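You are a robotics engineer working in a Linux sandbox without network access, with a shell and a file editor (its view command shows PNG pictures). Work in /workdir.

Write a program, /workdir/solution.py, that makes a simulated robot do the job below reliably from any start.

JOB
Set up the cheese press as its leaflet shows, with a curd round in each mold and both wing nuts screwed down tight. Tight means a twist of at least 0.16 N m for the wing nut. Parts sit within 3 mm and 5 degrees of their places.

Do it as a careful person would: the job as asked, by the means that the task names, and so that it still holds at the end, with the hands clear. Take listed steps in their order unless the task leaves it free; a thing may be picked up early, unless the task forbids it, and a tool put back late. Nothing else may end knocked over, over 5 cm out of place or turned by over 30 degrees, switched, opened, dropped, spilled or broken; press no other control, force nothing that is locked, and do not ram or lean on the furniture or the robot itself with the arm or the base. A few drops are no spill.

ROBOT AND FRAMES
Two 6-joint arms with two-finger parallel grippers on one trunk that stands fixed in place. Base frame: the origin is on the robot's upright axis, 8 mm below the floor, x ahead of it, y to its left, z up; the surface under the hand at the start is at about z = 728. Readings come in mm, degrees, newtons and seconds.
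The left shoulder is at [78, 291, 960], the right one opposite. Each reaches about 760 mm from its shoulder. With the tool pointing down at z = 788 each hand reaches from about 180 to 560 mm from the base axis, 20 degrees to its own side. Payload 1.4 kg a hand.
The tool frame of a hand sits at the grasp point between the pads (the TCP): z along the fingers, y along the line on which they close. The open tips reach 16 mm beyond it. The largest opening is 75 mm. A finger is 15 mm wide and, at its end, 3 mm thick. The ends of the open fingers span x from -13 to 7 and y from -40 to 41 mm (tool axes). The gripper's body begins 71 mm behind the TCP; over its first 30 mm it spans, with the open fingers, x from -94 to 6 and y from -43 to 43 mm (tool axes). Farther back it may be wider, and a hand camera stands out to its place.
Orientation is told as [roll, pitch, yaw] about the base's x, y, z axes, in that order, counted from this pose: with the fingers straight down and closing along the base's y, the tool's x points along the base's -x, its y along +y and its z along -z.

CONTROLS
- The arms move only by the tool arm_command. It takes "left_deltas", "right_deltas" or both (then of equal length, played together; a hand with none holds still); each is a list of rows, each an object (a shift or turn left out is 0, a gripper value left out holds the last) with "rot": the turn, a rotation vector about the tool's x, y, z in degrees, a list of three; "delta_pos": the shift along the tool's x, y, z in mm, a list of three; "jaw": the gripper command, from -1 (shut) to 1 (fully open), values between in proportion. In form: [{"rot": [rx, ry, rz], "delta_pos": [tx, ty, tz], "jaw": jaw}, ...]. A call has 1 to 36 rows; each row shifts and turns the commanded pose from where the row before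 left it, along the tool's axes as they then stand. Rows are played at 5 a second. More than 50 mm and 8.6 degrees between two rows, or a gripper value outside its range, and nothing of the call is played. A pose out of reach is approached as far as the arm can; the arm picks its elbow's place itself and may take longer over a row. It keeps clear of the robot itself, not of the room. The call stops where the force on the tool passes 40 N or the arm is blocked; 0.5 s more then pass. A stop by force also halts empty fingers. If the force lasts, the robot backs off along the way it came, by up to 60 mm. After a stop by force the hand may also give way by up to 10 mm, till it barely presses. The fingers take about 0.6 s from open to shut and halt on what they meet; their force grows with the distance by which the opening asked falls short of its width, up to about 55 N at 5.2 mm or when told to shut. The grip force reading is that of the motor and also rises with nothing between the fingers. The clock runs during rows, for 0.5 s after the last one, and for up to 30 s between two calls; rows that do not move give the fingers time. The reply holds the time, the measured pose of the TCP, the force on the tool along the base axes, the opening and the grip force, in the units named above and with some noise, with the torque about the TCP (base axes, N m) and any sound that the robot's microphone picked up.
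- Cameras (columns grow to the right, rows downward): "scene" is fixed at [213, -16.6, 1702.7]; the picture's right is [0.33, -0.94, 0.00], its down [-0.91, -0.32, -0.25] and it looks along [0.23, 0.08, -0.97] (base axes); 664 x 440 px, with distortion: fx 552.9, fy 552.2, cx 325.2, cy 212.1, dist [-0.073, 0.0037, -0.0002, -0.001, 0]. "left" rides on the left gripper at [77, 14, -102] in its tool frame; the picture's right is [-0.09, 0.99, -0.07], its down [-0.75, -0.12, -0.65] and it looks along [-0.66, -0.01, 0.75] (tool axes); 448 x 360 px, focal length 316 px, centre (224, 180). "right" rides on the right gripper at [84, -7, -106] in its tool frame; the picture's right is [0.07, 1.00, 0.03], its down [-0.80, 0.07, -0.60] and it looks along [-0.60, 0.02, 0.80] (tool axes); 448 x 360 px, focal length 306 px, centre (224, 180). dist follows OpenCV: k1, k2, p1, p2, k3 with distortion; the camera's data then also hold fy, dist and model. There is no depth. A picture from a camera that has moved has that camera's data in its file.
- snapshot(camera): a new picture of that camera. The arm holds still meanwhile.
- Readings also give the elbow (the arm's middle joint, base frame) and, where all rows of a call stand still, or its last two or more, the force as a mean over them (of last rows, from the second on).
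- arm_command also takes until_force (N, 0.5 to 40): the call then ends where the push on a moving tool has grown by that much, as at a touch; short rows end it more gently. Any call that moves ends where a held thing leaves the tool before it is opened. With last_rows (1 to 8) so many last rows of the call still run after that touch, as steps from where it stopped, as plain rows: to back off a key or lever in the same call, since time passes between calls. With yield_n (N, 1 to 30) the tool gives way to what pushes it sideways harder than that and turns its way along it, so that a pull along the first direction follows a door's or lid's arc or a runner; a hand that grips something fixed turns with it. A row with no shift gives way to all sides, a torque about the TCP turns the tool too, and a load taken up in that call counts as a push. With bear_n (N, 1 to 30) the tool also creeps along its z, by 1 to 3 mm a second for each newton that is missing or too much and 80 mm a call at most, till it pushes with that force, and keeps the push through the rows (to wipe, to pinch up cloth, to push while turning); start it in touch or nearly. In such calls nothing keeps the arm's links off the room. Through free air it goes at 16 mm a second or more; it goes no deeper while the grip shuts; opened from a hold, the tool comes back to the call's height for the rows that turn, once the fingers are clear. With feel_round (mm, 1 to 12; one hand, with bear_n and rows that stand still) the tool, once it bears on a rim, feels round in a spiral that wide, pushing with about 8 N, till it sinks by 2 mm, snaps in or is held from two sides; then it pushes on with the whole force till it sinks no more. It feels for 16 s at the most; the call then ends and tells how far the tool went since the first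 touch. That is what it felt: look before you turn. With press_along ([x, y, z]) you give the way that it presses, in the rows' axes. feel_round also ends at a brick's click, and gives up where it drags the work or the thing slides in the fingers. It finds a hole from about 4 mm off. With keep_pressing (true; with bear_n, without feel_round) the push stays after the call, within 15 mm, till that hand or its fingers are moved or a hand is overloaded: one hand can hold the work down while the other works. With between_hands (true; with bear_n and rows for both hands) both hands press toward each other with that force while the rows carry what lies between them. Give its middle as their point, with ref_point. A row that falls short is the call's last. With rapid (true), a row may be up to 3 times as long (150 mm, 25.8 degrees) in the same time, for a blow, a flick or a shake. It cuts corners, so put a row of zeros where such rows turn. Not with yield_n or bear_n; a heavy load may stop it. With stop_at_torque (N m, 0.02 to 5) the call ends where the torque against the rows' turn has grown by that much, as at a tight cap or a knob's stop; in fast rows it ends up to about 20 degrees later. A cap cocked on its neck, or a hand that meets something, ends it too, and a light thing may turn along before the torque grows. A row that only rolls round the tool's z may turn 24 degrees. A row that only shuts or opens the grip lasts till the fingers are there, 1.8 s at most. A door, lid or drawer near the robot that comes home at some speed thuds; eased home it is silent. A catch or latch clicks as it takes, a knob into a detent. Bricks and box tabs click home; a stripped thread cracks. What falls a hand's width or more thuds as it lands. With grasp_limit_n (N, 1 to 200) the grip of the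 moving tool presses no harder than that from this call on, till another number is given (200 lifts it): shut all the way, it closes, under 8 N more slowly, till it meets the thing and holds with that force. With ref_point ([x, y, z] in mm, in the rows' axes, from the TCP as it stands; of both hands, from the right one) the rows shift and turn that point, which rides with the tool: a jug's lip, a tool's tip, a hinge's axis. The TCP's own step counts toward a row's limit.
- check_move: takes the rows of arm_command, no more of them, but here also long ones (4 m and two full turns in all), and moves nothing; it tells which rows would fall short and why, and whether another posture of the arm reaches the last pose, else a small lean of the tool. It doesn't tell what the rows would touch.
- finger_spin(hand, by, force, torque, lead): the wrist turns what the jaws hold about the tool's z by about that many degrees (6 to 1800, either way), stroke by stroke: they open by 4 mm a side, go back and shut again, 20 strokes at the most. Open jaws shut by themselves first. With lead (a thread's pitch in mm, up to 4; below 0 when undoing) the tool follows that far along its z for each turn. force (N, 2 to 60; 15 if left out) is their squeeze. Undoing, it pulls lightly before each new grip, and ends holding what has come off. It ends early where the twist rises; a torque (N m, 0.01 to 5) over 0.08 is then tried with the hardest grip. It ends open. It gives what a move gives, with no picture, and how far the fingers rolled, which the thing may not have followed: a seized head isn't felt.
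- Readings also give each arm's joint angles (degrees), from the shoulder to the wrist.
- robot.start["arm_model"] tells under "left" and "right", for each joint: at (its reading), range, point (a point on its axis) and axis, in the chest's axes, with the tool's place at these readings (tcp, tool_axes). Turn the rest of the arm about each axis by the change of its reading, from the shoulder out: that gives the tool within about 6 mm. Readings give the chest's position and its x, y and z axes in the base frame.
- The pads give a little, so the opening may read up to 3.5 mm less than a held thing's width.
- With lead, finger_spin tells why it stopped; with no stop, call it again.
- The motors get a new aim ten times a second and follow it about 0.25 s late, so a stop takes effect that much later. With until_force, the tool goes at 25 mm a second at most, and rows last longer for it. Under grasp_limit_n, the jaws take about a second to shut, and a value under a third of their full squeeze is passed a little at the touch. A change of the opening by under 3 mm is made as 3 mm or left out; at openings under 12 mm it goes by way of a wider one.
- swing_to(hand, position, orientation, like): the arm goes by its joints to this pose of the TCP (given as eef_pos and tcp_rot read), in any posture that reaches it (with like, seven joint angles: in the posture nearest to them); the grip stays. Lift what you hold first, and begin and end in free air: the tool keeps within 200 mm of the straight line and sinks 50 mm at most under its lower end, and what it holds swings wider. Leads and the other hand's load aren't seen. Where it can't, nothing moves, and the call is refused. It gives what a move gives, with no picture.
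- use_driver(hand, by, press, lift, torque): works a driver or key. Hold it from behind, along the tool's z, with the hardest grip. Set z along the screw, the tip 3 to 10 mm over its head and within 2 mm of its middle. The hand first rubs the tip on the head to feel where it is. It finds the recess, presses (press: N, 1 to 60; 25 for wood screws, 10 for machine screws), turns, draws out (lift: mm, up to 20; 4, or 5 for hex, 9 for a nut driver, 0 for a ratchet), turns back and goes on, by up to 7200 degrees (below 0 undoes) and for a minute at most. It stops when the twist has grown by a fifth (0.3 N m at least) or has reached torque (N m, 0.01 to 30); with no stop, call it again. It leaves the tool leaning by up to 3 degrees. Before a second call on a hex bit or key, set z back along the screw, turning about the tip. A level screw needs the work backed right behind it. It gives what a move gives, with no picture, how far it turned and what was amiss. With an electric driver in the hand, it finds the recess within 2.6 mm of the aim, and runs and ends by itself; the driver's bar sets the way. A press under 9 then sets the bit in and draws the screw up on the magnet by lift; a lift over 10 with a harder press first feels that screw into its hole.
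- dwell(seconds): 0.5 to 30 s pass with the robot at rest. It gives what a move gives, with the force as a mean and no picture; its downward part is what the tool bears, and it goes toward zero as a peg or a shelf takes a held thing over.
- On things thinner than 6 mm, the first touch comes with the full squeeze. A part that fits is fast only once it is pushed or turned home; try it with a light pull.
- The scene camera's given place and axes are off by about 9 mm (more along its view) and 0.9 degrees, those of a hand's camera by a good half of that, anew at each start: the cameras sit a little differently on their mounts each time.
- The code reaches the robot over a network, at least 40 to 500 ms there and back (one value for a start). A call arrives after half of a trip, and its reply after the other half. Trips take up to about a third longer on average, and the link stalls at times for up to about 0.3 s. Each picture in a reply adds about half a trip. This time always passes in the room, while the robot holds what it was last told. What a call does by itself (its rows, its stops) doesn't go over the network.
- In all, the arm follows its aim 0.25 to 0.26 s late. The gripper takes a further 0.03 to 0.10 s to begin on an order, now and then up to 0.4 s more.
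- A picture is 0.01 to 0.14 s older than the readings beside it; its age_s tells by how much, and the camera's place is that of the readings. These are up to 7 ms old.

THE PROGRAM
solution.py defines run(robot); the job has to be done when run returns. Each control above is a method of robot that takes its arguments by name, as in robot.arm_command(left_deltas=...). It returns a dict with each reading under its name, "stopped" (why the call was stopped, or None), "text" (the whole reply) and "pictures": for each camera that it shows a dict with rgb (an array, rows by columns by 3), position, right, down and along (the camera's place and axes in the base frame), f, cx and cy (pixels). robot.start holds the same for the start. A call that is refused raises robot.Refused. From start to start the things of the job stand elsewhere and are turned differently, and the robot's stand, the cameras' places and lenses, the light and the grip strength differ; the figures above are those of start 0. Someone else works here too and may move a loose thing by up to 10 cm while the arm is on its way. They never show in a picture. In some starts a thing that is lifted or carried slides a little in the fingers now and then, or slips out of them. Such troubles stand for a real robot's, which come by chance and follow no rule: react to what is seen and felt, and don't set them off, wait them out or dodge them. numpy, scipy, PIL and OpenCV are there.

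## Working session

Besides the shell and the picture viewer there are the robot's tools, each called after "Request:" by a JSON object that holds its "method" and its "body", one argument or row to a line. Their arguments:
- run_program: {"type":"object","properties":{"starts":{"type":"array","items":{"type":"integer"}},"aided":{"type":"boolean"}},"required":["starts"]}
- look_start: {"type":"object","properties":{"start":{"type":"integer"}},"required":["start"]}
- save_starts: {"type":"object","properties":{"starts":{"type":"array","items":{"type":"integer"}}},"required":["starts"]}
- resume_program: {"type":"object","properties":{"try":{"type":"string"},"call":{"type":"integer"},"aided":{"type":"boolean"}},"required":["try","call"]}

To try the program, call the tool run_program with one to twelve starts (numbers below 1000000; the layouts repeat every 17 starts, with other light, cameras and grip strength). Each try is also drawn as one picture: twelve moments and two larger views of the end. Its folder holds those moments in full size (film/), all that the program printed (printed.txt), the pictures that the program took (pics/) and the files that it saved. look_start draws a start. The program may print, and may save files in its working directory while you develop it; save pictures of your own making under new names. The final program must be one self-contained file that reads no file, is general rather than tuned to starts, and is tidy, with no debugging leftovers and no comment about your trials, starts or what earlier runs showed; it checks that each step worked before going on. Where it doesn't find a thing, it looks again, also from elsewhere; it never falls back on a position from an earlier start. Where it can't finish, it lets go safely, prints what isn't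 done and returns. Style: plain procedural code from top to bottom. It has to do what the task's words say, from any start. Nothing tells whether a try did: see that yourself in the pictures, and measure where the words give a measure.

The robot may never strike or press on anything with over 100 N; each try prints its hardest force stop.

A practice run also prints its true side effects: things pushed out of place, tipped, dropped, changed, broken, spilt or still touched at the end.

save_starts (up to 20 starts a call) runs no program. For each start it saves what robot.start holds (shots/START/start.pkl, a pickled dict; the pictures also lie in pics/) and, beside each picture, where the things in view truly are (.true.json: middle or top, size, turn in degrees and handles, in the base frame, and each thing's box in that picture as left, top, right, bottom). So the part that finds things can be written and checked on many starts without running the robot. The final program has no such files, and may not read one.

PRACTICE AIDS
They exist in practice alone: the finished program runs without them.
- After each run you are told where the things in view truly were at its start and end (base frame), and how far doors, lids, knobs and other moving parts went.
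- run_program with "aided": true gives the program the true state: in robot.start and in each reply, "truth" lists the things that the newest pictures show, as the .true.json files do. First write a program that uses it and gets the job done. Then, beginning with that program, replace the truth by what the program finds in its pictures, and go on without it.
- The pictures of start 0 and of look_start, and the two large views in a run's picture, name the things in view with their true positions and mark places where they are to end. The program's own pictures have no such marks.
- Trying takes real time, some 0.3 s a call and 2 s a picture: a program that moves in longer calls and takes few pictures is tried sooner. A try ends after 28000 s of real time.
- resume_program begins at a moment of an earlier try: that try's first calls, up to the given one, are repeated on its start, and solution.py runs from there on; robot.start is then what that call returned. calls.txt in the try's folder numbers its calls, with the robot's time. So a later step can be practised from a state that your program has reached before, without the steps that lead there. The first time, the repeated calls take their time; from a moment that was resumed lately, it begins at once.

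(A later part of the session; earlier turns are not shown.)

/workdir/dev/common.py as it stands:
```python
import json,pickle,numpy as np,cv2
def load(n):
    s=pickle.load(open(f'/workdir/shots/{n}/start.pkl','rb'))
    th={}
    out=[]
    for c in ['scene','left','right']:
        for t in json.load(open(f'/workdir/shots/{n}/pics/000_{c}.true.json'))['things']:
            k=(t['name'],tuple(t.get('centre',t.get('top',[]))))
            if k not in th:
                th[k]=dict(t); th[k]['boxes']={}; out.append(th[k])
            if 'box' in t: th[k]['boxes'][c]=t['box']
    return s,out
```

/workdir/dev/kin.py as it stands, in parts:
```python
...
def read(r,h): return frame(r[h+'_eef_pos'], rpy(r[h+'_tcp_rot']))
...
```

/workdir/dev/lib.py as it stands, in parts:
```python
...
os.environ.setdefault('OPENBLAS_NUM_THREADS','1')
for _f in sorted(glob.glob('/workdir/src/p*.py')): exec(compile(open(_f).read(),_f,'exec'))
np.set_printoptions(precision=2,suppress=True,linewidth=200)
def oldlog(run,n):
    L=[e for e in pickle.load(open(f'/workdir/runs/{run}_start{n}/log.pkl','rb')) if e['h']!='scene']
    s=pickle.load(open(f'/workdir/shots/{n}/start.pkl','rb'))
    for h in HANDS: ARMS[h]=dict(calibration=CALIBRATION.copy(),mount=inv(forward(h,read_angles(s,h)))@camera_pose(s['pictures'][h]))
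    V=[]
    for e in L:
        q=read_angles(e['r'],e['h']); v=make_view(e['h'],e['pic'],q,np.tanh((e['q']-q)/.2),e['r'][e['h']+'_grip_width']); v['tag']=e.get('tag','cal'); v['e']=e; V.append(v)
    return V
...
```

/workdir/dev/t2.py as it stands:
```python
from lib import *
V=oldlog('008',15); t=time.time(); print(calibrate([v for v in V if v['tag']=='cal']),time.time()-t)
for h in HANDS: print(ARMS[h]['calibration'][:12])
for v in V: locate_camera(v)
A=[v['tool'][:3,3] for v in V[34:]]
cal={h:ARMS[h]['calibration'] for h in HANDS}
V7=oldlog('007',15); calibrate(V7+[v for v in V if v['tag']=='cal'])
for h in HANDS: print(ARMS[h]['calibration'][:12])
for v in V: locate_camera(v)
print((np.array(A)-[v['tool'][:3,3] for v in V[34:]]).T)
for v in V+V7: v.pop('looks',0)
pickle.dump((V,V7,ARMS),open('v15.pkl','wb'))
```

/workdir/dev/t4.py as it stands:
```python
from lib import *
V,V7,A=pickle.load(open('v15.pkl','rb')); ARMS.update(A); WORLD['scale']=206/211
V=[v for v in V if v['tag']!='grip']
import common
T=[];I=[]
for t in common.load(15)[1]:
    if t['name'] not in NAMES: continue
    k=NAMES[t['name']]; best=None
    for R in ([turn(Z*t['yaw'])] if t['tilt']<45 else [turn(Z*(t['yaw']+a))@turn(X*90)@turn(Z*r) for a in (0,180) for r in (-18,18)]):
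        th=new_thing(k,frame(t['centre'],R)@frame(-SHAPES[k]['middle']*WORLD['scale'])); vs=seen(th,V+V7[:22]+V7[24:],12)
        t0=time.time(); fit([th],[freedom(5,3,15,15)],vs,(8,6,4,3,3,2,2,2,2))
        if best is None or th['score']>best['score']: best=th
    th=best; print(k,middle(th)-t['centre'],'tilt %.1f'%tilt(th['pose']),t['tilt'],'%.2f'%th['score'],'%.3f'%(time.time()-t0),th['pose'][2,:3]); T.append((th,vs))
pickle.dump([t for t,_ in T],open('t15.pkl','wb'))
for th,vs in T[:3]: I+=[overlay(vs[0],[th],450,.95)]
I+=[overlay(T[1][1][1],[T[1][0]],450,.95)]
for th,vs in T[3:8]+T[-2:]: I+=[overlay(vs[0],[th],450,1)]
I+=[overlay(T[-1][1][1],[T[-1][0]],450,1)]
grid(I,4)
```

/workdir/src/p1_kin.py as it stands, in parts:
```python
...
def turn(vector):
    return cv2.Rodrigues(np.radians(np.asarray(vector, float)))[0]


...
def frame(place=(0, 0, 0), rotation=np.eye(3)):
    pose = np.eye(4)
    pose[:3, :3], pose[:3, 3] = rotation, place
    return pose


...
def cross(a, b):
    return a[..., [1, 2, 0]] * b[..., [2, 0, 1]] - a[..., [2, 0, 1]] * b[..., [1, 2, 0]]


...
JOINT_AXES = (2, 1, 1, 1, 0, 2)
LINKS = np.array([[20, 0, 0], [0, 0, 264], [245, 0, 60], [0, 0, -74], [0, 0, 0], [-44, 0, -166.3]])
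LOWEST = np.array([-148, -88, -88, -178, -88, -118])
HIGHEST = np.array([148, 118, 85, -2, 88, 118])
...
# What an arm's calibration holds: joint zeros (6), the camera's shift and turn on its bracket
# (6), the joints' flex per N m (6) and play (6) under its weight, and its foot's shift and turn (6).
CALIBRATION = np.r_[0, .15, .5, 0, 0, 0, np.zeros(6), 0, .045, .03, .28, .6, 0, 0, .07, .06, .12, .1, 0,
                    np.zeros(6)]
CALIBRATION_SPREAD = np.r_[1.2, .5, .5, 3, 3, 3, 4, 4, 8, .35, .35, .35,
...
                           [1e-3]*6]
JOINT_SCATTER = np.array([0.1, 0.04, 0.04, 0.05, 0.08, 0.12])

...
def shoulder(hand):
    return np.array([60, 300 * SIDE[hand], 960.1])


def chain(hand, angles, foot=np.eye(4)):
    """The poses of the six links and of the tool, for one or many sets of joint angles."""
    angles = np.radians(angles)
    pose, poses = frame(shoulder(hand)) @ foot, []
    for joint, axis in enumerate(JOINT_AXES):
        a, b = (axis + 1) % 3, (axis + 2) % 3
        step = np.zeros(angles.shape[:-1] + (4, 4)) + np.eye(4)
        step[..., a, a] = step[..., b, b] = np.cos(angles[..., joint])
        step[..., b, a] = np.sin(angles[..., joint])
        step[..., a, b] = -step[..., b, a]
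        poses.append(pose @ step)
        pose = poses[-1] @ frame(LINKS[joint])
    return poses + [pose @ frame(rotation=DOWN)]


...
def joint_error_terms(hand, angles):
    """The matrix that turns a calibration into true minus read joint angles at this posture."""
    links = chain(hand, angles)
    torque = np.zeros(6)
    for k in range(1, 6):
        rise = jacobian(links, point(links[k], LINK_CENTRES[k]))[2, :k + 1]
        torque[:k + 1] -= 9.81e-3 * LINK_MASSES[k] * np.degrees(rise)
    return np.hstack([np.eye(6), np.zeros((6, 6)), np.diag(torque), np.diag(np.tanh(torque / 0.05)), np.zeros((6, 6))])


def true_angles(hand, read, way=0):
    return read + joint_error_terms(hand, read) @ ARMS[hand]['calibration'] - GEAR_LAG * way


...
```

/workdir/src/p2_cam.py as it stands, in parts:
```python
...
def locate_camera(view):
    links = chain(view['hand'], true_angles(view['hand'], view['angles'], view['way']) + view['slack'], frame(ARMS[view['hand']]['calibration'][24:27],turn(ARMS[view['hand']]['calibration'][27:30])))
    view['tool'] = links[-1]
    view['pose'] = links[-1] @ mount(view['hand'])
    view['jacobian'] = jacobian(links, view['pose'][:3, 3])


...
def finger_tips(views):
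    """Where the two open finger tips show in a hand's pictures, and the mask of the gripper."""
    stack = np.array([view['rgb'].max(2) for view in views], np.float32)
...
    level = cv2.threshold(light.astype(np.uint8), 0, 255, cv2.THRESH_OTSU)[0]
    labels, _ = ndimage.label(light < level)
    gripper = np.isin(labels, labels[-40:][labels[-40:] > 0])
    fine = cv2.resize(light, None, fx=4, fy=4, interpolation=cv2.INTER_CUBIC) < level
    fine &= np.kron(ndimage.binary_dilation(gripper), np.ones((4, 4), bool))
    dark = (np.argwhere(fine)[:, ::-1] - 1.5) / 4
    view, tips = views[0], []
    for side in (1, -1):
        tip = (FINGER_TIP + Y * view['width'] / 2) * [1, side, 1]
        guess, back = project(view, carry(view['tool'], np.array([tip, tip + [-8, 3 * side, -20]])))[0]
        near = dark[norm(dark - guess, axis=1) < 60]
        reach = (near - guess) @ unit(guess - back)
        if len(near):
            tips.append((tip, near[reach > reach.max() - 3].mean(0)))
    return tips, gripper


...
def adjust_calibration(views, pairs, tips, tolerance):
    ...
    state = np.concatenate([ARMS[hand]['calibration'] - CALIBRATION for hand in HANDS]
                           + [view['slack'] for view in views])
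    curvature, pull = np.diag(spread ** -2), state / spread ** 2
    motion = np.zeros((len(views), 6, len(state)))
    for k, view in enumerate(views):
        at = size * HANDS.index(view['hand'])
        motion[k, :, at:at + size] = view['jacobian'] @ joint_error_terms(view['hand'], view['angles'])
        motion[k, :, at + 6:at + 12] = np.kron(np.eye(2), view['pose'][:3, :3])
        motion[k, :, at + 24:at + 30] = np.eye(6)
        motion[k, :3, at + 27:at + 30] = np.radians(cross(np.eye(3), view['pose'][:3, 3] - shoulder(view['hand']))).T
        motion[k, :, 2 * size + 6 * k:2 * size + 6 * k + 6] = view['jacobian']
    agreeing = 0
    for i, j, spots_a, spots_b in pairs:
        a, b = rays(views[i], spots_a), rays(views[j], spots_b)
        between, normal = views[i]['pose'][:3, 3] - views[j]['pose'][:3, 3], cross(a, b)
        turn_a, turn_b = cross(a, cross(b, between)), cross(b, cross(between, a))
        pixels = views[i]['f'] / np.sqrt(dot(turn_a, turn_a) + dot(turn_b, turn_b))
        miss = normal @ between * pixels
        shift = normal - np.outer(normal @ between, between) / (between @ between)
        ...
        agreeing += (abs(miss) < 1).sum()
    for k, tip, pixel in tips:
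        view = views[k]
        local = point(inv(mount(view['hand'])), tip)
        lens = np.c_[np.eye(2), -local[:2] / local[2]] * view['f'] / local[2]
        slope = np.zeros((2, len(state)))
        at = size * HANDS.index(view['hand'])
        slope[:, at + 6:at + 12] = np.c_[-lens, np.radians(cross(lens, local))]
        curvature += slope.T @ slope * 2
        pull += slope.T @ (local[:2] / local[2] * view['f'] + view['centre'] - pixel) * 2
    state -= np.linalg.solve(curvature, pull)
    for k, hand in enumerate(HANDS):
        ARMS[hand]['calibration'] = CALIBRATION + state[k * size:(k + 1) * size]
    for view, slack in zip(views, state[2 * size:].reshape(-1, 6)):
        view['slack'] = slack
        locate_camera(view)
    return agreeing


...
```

```bash
cd /workdir/dev; cat > ed.py <<'E'
import glob
def rep(a,b,n=1):
    hits=[f for f in sorted(glob.glob('/workdir/src/p*.py')) if a in open(f).read()]
    assert len(hits)==1 or (hits and n==0),('hits',hits,a[:80])
    for f in hits:
        s=open(f).read(); assert n==0 or s.count(a)==n,('count',s.count(a),a[:80])
        open(f,'w').write(s.replace(a,b))
def func(name,new):
    import re
    for f in sorted(glob.glob('/workdir/src/p*.py')):
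        s=open(f).read(); m=re.search(r'^def %s\(.*?\n\n\n'%name,s,re.S|re.M)
        if m:
            open(f,'w').write(s[:m.start()]+(new.strip('\n')+'\n\n\n' if new else '')+s[m.end():]); return
    raise Exception('no '+name)
E
python3 - <<'E'
from ed import *
rep("and its foot's shift and turn (6)","and its foot's shift (3)")
rep("""0,
                    np.zeros(6)]""","""0,
                    0, 0, 0]""")
rep("""1e-3,
                           [1e-3]*6]""","1e-3, 3, 3, 3]")
rep("np.zeros((6, 6))])","np.zeros((6, 3))])")
rep("frame(shoulder(hand)) @ foot, []","foot @ frame(shoulder(hand)), []")
rep("frame(ARMS[view['hand']]['calibration'][24:27],turn(ARMS[view['hand']]['calibration'][27:30])))","foot_error(view['hand']))")
rep("""        motion[k, :, at + 24:at + 30] = np.eye(6)
        motion[k, :3, at + 27:at + 30] = np.radians(cross(np.eye(3), view['pose'][:3, 3] - shoulder(view['hand']))).T
""","""        motion[k, :3, at + 24:at + 27] = np.eye(3)
""")
rep("def true_angles(",'''def foot_error(hand):
    return WORLD['level'] @ frame(ARMS[hand]['calibration'][24:27])


def true_angles(''')
rep("""        curvature += slope.T @ slope * 2
        pull += slope.T @ (local[:2] / local[2] * view['f'] + view['centre'] - pixel) * 2
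""","""        miss = local[:2] / local[2] * view['f'] + view['centre'] - pixel
        curvature += slope.T @ slope * 2
        pull += slope.T @ miss * 2
""")
rep("""        if len(near):
            tips.append((tip, near[reach > reach.max() - 3].mean(0)))
    return tips, gripper""","""        if len(near) and reach.max() < 45:
            tips.append((tip, near[reach > reach.max() - 3].mean(0)))
    return tips, gripper""")
E
sed -i "s/^def oldlog(run,n):/WORLD['level']=np.eye(4)\ndef oldlog(run,n):/" lib.py
python3 t2.py; sed -i "s/frame(t\['centre'\],R)@/frame([-17.8,8.8,-3])@frame([440,0,750],turn([.1,.5,1.2]))@frame([-440,0,-750])@frame(t['centre'],R)@/; s/(8,6,4,3,3,2,2,2,2)/(10,8,6,4,3,3,2,2,2)/" t4.py; python3 t4.py
```

```text
3614 1.9922540187835693
[ 1.12 -0.21  0.37  4.91 -0.96 -1.04  0.33 -0.66  9.17  0.04  0.22  0.3 ]
[ 1.38 -0.17 -0.05  1.65  0.07 -2.27  2.27  0.31  9.84 -0.2   0.32  0.27]
[ 1.19 -0.15  0.21  4.98 -0.9  -1.12  0.18 -0.69  9.49  0.14  0.27  0.25]
[ 1.41  0.28 -0.05  1.31  0.08 -2.25  2.08  0.28 10.14 -0.12  0.39  0.2 ]
[[-1.07 -1.11 -1.07 -1.11 -0.88 -1.02 -0.92 -0.9  -0.63 -0.53 -0.56 -1.13]
 [-0.56 -0.42 -0.59 -0.15 -0.86 -0.66 -0.96 -1.09 -0.17 -0.07 -0.28 -0.14]
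 [ 0.54  0.53  0.57  0.56  0.56  0.6   0.48  0.38  0.67  0.57  0.65  0.8 ]]
base [-16.04  10.44   0.72] tilt 1.0 0 0.62 0.049 [ 0.   -0.02  1.  ]
pan [-17.41   7.73  -1.31] tilt 0.8 0 0.52 0.082 [0.01 0.01 1.  ]
bar [-17.6    5.63  -1.27] tilt 0.1 0 0.75 0.034 [ 0. -0.  1.]
curd [-21.88   8.08  -2.08] tilt 1.2 0 0.65 0.021 [0.01 0.02 1.  ]
mold [-21.66  11.45  -5.86] tilt 6.4 0 0.49 0.026 [ 0.08 -0.07  0.99]
follower [-21.8   10.49  -2.14] tilt 1.7 0 0.73 0.022 [-0.02  0.02  1.  ]
spring [-19.8    7.69  -0.96] tilt 0.5 0 0.53 0.015 [0.01 0.   1.  ]
washer [-19.12   3.79  -2.53] tilt 10.7 0 0.70 0.016 [ 0.08 -0.17  0.98]
curd [-14.67   7.23  -1.39] tilt 1.8 0 0.67 0.021 [0.02 0.03 1.  ]
mold [-15.7   12.27  -6.67] tilt 20.3 16 0.54 0.027 [-0.33  0.09  0.94]
follower [-11.73  10.06  -3.59] tilt 1.3 0 0.69 0.024 [0.02 0.   1.  ]
spring [-14.2    6.04  -0.25] tilt 2.1 0 0.57 0.015 [-0.04 -0.    1.  ]
washer [-14.24   5.83  -2.39] tilt 2.4 0 0.70 0.015 [-0.04  0.    1.  ]
nut [-22.03   5.42   0.37] tilt 89.8 90 0.42 0.023 [0.04 1.   0.  ]
nut [-12.9    5.43  -0.29] tilt 91.8 90 0.44 0.024 [-0.09  1.   -0.03]
```

View /workdir/dev/v.png

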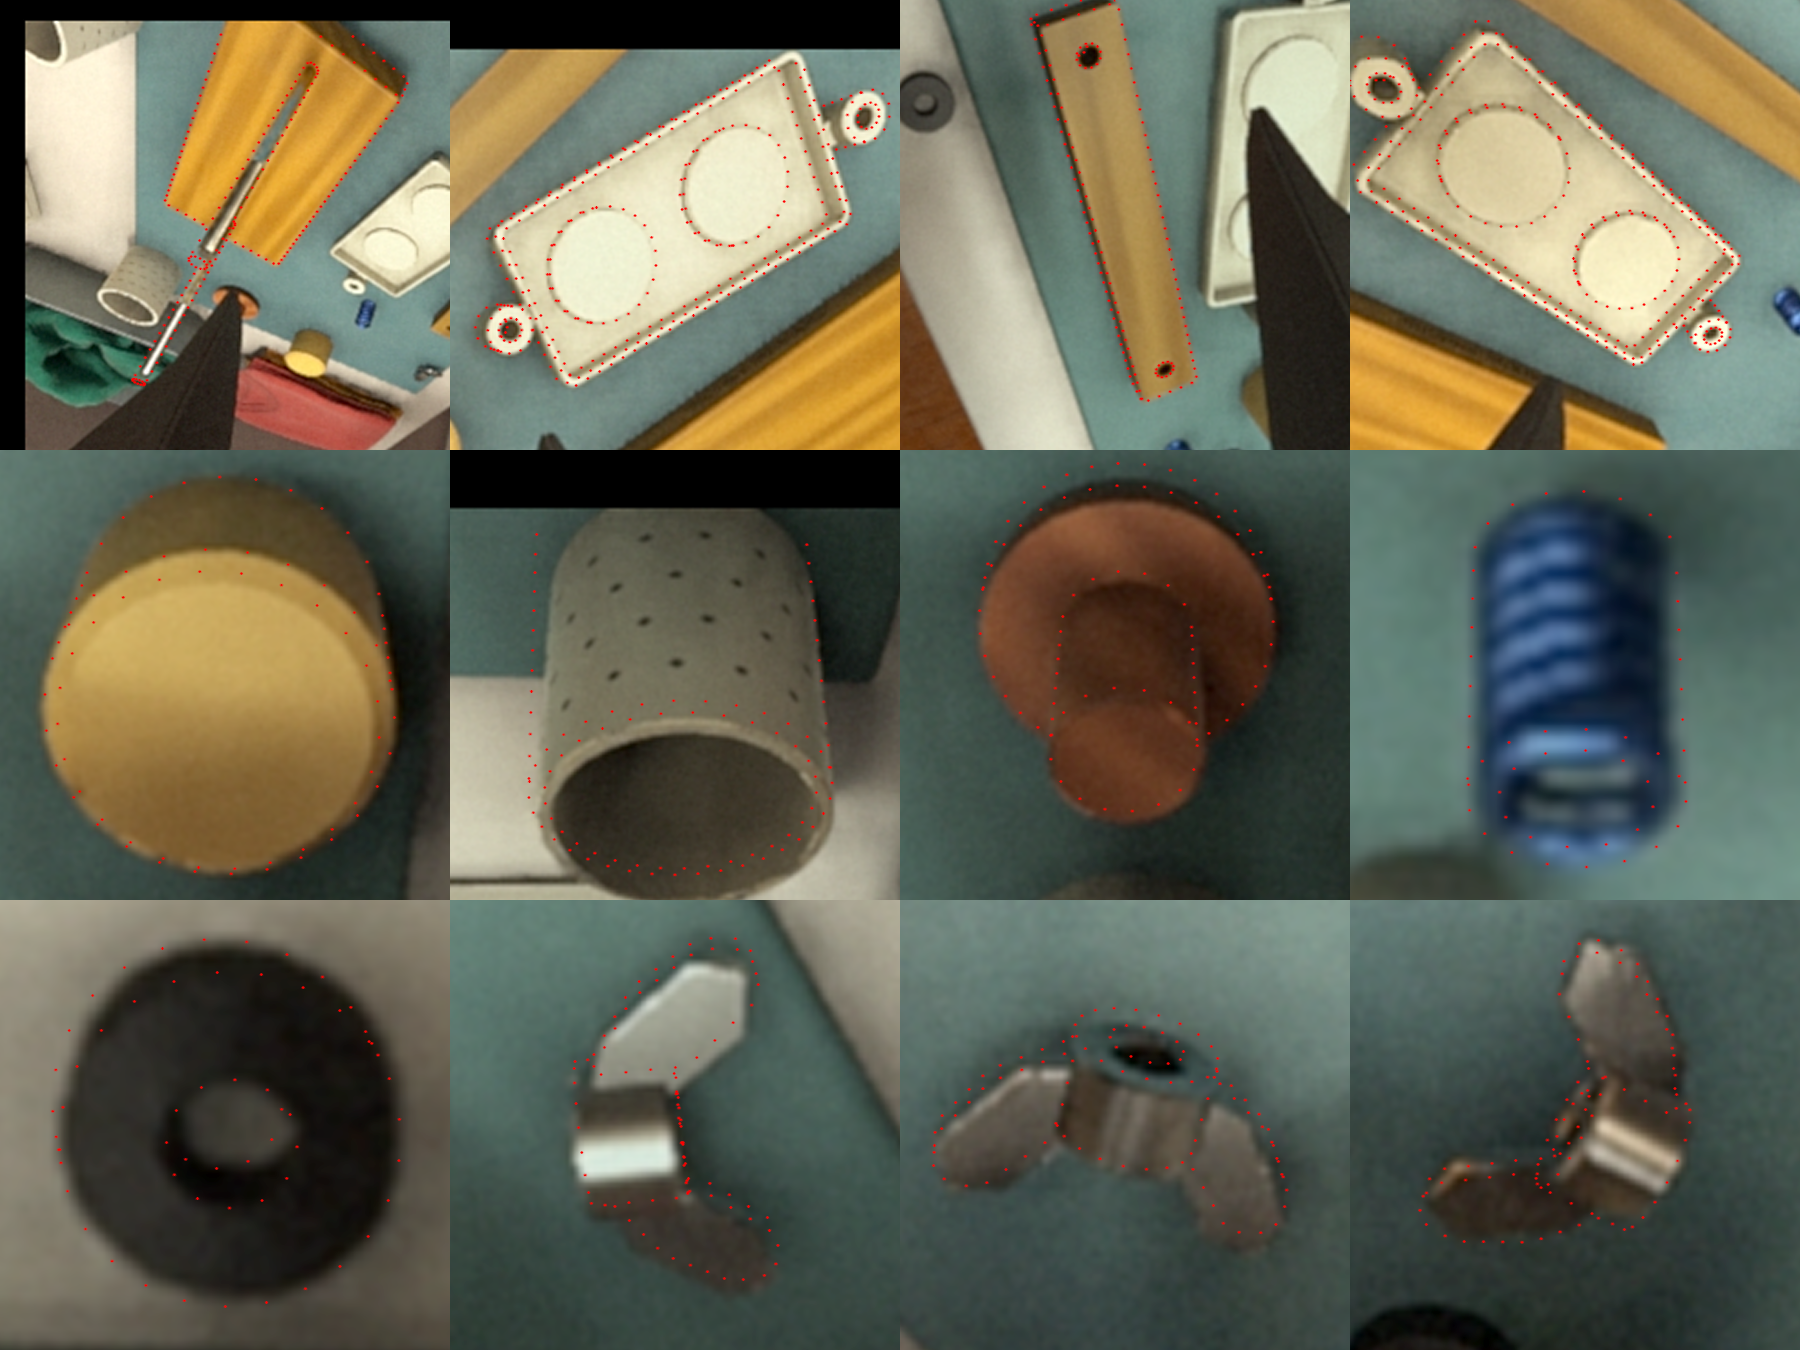

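```bash
cd /workdir && ls . src dev runs && cat src/p1_kin.py
```

```text
.:
dev
pics
runs
shots
solution.py
src
start0

dev:
ba.py
ba1.pkl
ba12.pkl
ba15.pkl
ba2.py
ba3.py
ba7.pkl
cal1.pkl
cal12.pkl
cal15.pkl
cal7.pkl
common.py
ed.py
kin.py
lib.py
m0.png
m1.png
m2.png
mont.py
t1.py
t15.pkl
t2.py
t3.py
t4.py
t5.py
v.png
v15.pkl

runs:
002_start1
003_start0
004_start0
006_start1
007_start1
007_start12
007_start15
007_start7
008_start15

src:
p1_kin.py
p2_cam.py
p3_shape.py
"""Sets up the cheese press: pan, curds, molds, followers, bar, springs, washers, wing nuts.

Lengths are in mm, angles in degrees; poses are 4 x 4 matrices in the robot's base frame.
"""
import itertools

import cv2
import numpy as np
from numpy.linalg import inv, norm
from scipy import ndimage
from scipy.linalg import block_diag

# ---------------------------------------------------------------- geometry

X, Y, Z = np.eye(3)
DOWN = np.diag([-1.0, 1.0, -1.0])


def turn(vector):
    return cv2.Rodrigues(np.radians(np.asarray(vector, float)))[0]


def turn_of(rotation):
    return np.degrees(cv2.Rodrigues(np.ascontiguousarray(rotation))[0].ravel())


def frame(place=(0, 0, 0), rotation=np.eye(3)):
    pose = np.eye(4)
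    pose[:3, :3], pose[:3, 3] = rotation, place
    return pose


def carry(pose, points):
    return points @ np.swapaxes(pose[..., :3, :3], -1, -2) + pose[..., None, :3, 3]


def point(pose, local):
    return pose[:3, :3] @ local + pose[:3, 3]


def unit(vectors):
    return vectors / np.maximum(norm(vectors, axis=-1, keepdims=True), 1e-9)


def cross(a, b):
    return a[..., [1, 2, 0]] * b[..., [2, 0, 1]] - a[..., [2, 0, 1]] * b[..., [1, 2, 0]]


def dot(a, b):
    return np.einsum('...i,...i->...', a, b)


def heading(vector):
    return np.degrees(np.arctan2(vector[1], vector[0]))


def tilt(pose):
    return np.degrees(np.arccos(np.clip(pose[2, 2], -1, 1)))


def wrap(angle, period=360):
    return (angle + period / 2) % period - period / 2


# ---------------------------------------------------------------- the arms' kinematics

HANDS = ('left', 'right')
OTHER = {'left': 'right', 'right': 'left'}
SIDE = {'left': 1, 'right': -1}
JOINT_AXES = (2, 1, 1, 1, 0, 2)
LINKS = np.array([[20, 0, 0], [0, 0, 264], [245, 0, 60], [0, 0, -74], [0, 0, 0], [-44, 0, -166.3]])
LOWEST = np.array([-148, -88, -88, -178, -88, -118])
HIGHEST = np.array([148, 118, 85, -2, 88, 118])
LINK_MASSES = np.array([0, 1.47, 0.98, 0.47, 0.4, 0.7])
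LINK_CENTRES = np.array([[0, 0, 0], [0, 0, 132], [120, 0, 54], [0, 0, -55], [0, 0, -5], [0, 0, -70]])
GEAR_LAG = np.array([0.09, 0.05, 0.04, 0.05, 0.06, 0.09])
# What an arm's calibration holds: joint zeros (6), the camera's shift and turn on its bracket
# (6), the joints' flex per N m (6) and play (6) under its weight, and its foot's shift (3).
CALIBRATION = np.r_[0, .15, .5, 0, 0, 0, np.zeros(6), 0, .045, .03, .28, .6, 0, 0, .07, .06, .12, .1, 0,
                    0, 0, 0]
CALIBRATION_SPREAD = np.r_[1.2, .5, .5, 3, 3, 3, 4, 4, 8, .35, .35, .35,
                           1e-3, .015, .02, .1, .3, 1e-3, 1e-3, .02, .02, .05, .04, 1e-3, 3, 3, 3]
JOINT_SCATTER = np.array([0.1, 0.04, 0.04, 0.05, 0.08, 0.12])

ARMS = {}
WORLD = {}


def shoulder(hand):
    return np.array([60, 300 * SIDE[hand], 960.1])


def chain(hand, angles, foot=np.eye(4)):
    """The poses of the six links and of the tool, for one or many sets of joint angles."""
    angles = np.radians(angles)
    pose, poses = foot @ frame(shoulder(hand)), []
    for joint, axis in enumerate(JOINT_AXES):
        a, b = (axis + 1) % 3, (axis + 2) % 3
        step = np.zeros(angles.shape[:-1] + (4, 4)) + np.eye(4)
        step[..., a, a] = step[..., b, b] = np.cos(angles[..., joint])
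        step[..., b, a] = np.sin(angles[..., joint])
        step[..., a, b] = -step[..., b, a]
        poses.append(pose @ step)
        pose = poses[-1] @ frame(LINKS[joint])
    return poses + [pose @ frame(rotation=DOWN)]


def forward(hand, angles):
    return chain(hand, angles)[-1]


def inverse(hand, tool):
    """The joint angles for one or many tool poses; NaN where the arm is too short."""
    rotation = tool[..., :3, :3] @ DOWN
    wrist = tool[..., :3, 3] - rotation @ LINKS[5] - shoulder(hand)
    swing = np.arctan2(wrist[..., 1], wrist[..., 0])
    c, s = np.cos(swing)[..., None], np.sin(swing)[..., None]
    out = c * rotation[..., 0, :] + s * rotation[..., 1, :]
    across = c * rotation[..., 1, :] - s * rotation[..., 0, :]
    pitch = np.arctan2(out[..., 2], rotation[..., 2, 2])
    x = np.hypot(wrist[..., 0], wrist[..., 1]) - LINKS[0, 0] - LINKS[3, 2] * np.sin(pitch)
    z = wrist[..., 2] - LINKS[3, 2] * np.cos(pitch)
    upper, fore = norm(LINKS[1]), norm(LINKS[2])
    cosine = (x * x + z * z - upper ** 2 - fore ** 2) / (2 * upper * fore)
    bend = np.arccos(np.where(abs(cosine) <= 1, cosine, np.nan))
    lift = np.arctan2(x, z) - np.arctan2(fore * np.sin(bend), upper + fore * cosine)
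    elbow = bend - np.arctan2(LINKS[2, 0], LINKS[2, 2])
    return np.degrees(np.stack([swing, lift, elbow, pitch - lift - elbow,
                                -np.arcsin(np.clip(across[..., 2], -1, 1)),
                                np.arctan2(across[..., 0], across[..., 1])], -1))


def jacobian(links, place):
    """Shift of a point on the tool (mm) and turn of the tool (degrees) per degree of each joint."""
    axes = np.array([link[:3, axis] for link, axis in zip(links, JOINT_AXES)])
    arms = place - np.array([link[:3, 3] for link in links[:6]])
    return np.vstack([np.radians(cross(axes, arms)).T, axes.T])


def joint_error_terms(hand, angles):
    """The matrix that turns a calibration into true minus read joint angles at this posture."""
    links = chain(hand, angles)
    torque = np.zeros(6)
    for k in range(1, 6):
        rise = jacobian(links, point(links[k], LINK_CENTRES[k]))[2, :k + 1]
        torque[:k + 1] -= 9.81e-3 * LINK_MASSES[k] * np.degrees(rise)
    return np.hstack([np.eye(6), np.zeros((6, 6)), np.diag(torque), np.diag(np.tanh(torque / 0.05)), np.zeros((6, 3))])


def foot_error(hand):
    return WORLD['level'] @ frame(ARMS[hand]['calibration'][24:27])


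def true_angles(hand, read, way=0):
    return read + joint_error_terms(hand, read) @ ARMS[hand]['calibration'] - GEAR_LAG * way


def motor_angles(hand, true):
    guess = true - ARMS[hand]['calibration'][:6]
    return guess + true - true_angles(hand, guess)


def read_pose(reply, hand):
    roll, pitch, yaw = reply[hand + '_tcp_rot']
    return frame(reply[hand + '_eef_pos'], turn(Z * yaw) @ turn(Y * pitch) @ turn(X * roll) @ DOWN)


def read_angles(reply, hand):
    """The motors' angles, made finer than their rounding with the help of the tool's reading."""
    j, side = reply[hand + '_joint angles'], SIDE[hand]
    angles = np.array([-side * j[0], j[1], j[3] - 90, j[4] - 90, side * (j[5] - 90), side * j[6]])
    links = chain(hand, angles)
    place = links[-1][:3, 3]
    slope = jacobian(links, place)[:3]
    return angles + slope.T @ np.linalg.solve(slope @ slope.T + 4 * np.eye(3),
                                              reply[hand + '_eef_pos'] - place)
```

```bash
cd /workdir && cat src/p2_cam.py
```

```text
# ---------------------------------------------------------------- pictures and calibration

# Cross-sections of the finger on the +y side: z, least and most x, y of its pad and of its back.
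FINGER = np.array([[16, 0, 6.5, 0, 2.6], [0, -12, 6, 0.1, 7], [-20, -27, 5.5, 0.3, 16],
                   [-40, -51, 5, 0.6, 24], [-52, -85, 5, 0.8, 26], [-62, -92, 5, 1, 28]])
FINGER_TIP = np.array([4.5, 1.5, 15.2])
SLIDE = np.array(list(itertools.product((-94, 2), (-48, 48), (-62, -86))), float)


def finger_sections(width):
    """The corners of the fingers' cross-sections: side, section, corner, xyz."""
    z, least, most, pad, back = FINGER.T
    corners = np.array([[most, pad, z], [most - back / 8, back, z], [least, back, z], [least, pad, z]])
    corners = corners.transpose(2, 0, 1) + Y * width / 2
    return np.array([corners, corners * [1, -1, 1]])


def camera_pose(picture):
    u, _, v = np.linalg.svd(np.array([picture['right'], picture['down'], picture['along']]).T)
    return frame(picture['position'], u @ v)


def project(view, points):
    local = (points - view['pose'][:3, 3]) @ view['pose'][:3, :3]
    depth = np.maximum(local[..., 2], 1)
    return local[..., :2] / depth[..., None] * view['f'] + view['centre'], depth


def rays(view, pixels):
    flat = (np.asarray(pixels, float) - view['centre']) / view['f']
    return unit(np.c_[flat, np.ones(len(flat))]) @ view['pose'][:3, :3].T


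def sample(image, pixels):
    """The image's values at an array (rows, columns, 2) of places; zero outside of it."""
    return cv2.remap(image, pixels.astype(np.float32), None, cv2.INTER_LINEAR)


def mount(hand):
    fix = ARMS[hand]['calibration']
    return ARMS[hand]['mount'] @ frame(fix[6:9], turn(fix[9:12]))


def locate_camera(view):
    links = chain(view['hand'], true_angles(view['hand'], view['angles'], view['way']) + view['slack'], foot_error(view['hand']))
    view['tool'] = links[-1]
    view['pose'] = links[-1] @ mount(view['hand'])
    view['jacobian'] = jacobian(links, view['pose'][:3, 3])


def gripper_free(view):
    """1 where the hand's own gripper leaves the view free."""
    free = np.zeros(view['rgb'].shape[:2], np.uint8)
    free[1:-1, 1:-1] = 1
    pieces = [side[k:k + 2].reshape(-1, 3) for side in finger_sections(view['width'])
              for k in range(len(FINGER) - 1)]
    for piece in pieces + [SLIDE]:
        outline = project(view, carry(view['tool'], piece))[0]
        cv2.fillConvexPoly(free, cv2.convexHull(outline.round().astype(np.int32)), 0)
    return cv2.erode(free, np.ones((7, 7))).astype(np.float32)


def edge_field(rgb, free):
    """Each pixel's colour gradient in units of the grain, as a vector at twice its angle."""
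    smooth = np.log(cv2.GaussianBlur(rgb.astype(np.float32), (0, 0), 0.6) + 40)
    gx, gy = cv2.Scharr(smooth, -1, 1, 0) / 32, cv2.Scharr(smooth, -1, 0, 1) / 32
    field = np.dstack([dot(gx, gx) - dot(gy, gy), 2 * dot(gx, gy)])
    strength = np.sqrt(norm(field, axis=2)) + 1e-6
    return field / strength[..., None] / np.float32(2 * np.percentile(strength[free > 0], 35) + 0.012)


def make_view(hand, picture, angles, way, width):
    exact = inverse(hand, camera_pose(picture) @ inv(ARMS[hand]['mount']))
    view = dict(hand=hand, rgb=np.asarray(picture['rgb'], np.uint8), f=picture['f'],
                centre=np.array([picture['cx'], picture['cy']]) - 0.5, way=way, width=width,
                angles=exact if abs(exact - angles).max() < 3 else angles, slack=np.zeros(6))
    locate_camera(view)
    view['free'] = gripper_free(view)
    view['colour'] = np.log(cv2.GaussianBlur(view['rgb'].astype(np.float32), (0, 0), 1.0) + 10)
    view['edges'] = edge_field(view['rgb'], view['free'])
    return view


def finger_tips(views):
    """Where the two open finger tips show in a hand's pictures, and the mask of the gripper."""
    stack = np.array([view['rgb'].max(2) for view in views], np.float32)
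    light = cv2.GaussianBlur(np.sort(stack, 0)[-max(len(views) // 2, 1):].mean(0), (0, 0), 0.6)
    level = cv2.threshold(light.astype(np.uint8), 0, 255, cv2.THRESH_OTSU)[0]
    labels, _ = ndimage.label(light < level)
    gripper = np.isin(labels, labels[-40:][labels[-40:] > 0])
    fine = cv2.resize(light, None, fx=4, fy=4, interpolation=cv2.INTER_CUBIC) < level
    fine &= np.kron(ndimage.binary_dilation(gripper), np.ones((4, 4), bool))
    dark = (np.argwhere(fine)[:, ::-1] - 1.5) / 4
    view, tips = views[0], []
    for side in (1, -1):
        tip = (FINGER_TIP + Y * view['width'] / 2) * [1, side, 1]
        guess, back = project(view, carry(view['tool'], np.array([tip, tip + [-8, 3 * side, -20]])))[0]
        near = dark[norm(dark - guess, axis=1) < 60]
        reach = (near - guess) @ unit(guess - back)
        if len(near) and reach.max() < 45:
            tips.append((tip, near[reach > reach.max() - 3].mean(0)))
    return tips, gripper


def match_features(views, gap, ratio):
    """Pairs of like features in two pictures whose rays pass within gap of each other."""
    pairs = []
    for (i, a), (j, b) in itertools.combinations(enumerate(views), 2):
        if min(len(a['spots']), len(b['spots'])) < 5:
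            continue
        likeness = a['looks'] @ b['looks'].T
        first, second = np.arange(len(likeness)), likeness.argmax(1)
        rival, best = np.partition(likeness, -2, axis=1)[:, -2:].T
        ray_a, ray_b = rays(a, a['spots']), rays(b, b['spots'][second])
        between, normal = b['pose'][:3, 3] - a['pose'][:3, 3], cross(ray_a, ray_b)
        far = dot(cross(between, ray_b), normal) / np.maximum(dot(normal, normal), 1e-9)
        good = ((likeness.argmax(0)[second] == first) & (1 - best < ratio ** 2 * (1 - rival))
                & (abs(unit(normal) @ between) < gap) & (far > 80))
        if good.sum() >= 4:
            pairs.append((i, j, a['spots'][good], b['spots'][second[good]]))
    return pairs


def adjust_calibration(views, pairs, tips, tolerance):
    """One least squares step that brings matched rays together and the finger tips into place."""
    size = len(CALIBRATION)
    spread = np.r_[CALIBRATION_SPREAD, CALIBRATION_SPREAD, np.tile(JOINT_SCATTER, len(views))]
    state = np.concatenate([ARMS[hand]['calibration'] - CALIBRATION for hand in HANDS]
                           + [view['slack'] for view in views])
    curvature, pull = np.diag(spread ** -2), state / spread ** 2
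    motion = np.zeros((len(views), 6, len(state)))
    for k, view in enumerate(views):
        at = size * HANDS.index(view['hand'])
        motion[k, :, at:at + size] = view['jacobian'] @ joint_error_terms(view['hand'], view['angles'])
        motion[k, :, at + 6:at + 12] = np.kron(np.eye(2), view['pose'][:3, :3])
        motion[k, :3, at + 24:at + 27] = np.eye(3)
        motion[k, :, 2 * size + 6 * k:2 * size + 6 * k + 6] = view['jacobian']
    agreeing = 0
    for i, j, spots_a, spots_b in pairs:
        a, b = rays(views[i], spots_a), rays(views[j], spots_b)
        between, normal = views[i]['pose'][:3, 3] - views[j]['pose'][:3, 3], cross(a, b)
        turn_a, turn_b = cross(a, cross(b, between)), cross(b, cross(between, a))
        pixels = views[i]['f'] / np.sqrt(dot(turn_a, turn_a) + dot(turn_b, turn_b))
        miss = normal @ between * pixels
        shift = normal - np.outer(normal @ between, between) / (between @ between)
        slope = np.c_[shift, np.radians(turn_a), -shift, np.radians(turn_b)] * pixels[:, None]
        weighted = slope.T * 4 / tolerance ** 2 / (1 + (miss / tolerance) ** 2) ** 2
        both = np.vstack([motion[i], motion[j]])
        curvature += both.T @ (weighted @ slope) @ both
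        pull += both.T @ (weighted @ miss)
        agreeing += (abs(miss) < 1).sum()
    for k, tip, pixel in tips:
        view = views[k]
        local = point(inv(mount(view['hand'])), tip)
        lens = np.c_[np.eye(2), -local[:2] / local[2]] * view['f'] / local[2]
        slope = np.zeros((2, len(state)))
        at = size * HANDS.index(view['hand'])
        slope[:, at + 6:at + 12] = np.c_[-lens, np.radians(cross(lens, local))]
        miss = local[:2] / local[2] * view['f'] + view['centre'] - pixel
        curvature += slope.T @ slope * 2
        pull += slope.T @ miss * 2
    state -= np.linalg.solve(curvature, pull)
    for k, hand in enumerate(HANDS):
        ARMS[hand]['calibration'] = CALIBRATION + state[k * size:(k + 1) * size]
    for view, slack in zip(views, state[2 * size:].reshape(-1, 6)):
        view['slack'] = slack
        locate_camera(view)
    return agreeing


def calibrate(views):
    """Finds the joints' zeros and the cameras' mounts from overlapping pictures of the room."""
    sift, tips = cv2.SIFT_create(900, 3, 0.01), []
    for hand in HANDS:
        own = [k for k, view in enumerate(views) if view['hand'] == hand]
        found, gripper = finger_tips([views[k] for k in own])
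        tips += [(own[0], tip, pixel) for tip, pixel in found]
        room = (~ndimage.binary_dilation(gripper, iterations=5)).astype(np.uint8)
        for k in own:
            spots, looks = sift.detectAndCompute(cv2.cvtColor(views[k]['rgb'], cv2.COLOR_RGB2GRAY), room)
            views[k]['spots'] = np.array([spot.pt for spot in spots]) - 0.25
            views[k]['looks'] = np.sqrt(looks / looks.sum(1, keepdims=True)) if spots else None
    for gap, ratio, tolerances in ((60, 0.75, (40, 30, 20, 14, 10, 7, 5, 3, 2)),
                                   (6, 0.9, (3, 2, 1.5, 1, 1, 1))):
        pairs = match_features(views, gap, ratio)
        for tolerance in tolerances:
            agreeing = adjust_calibration(views, pairs, tips, tolerance)
    return agreeing
```

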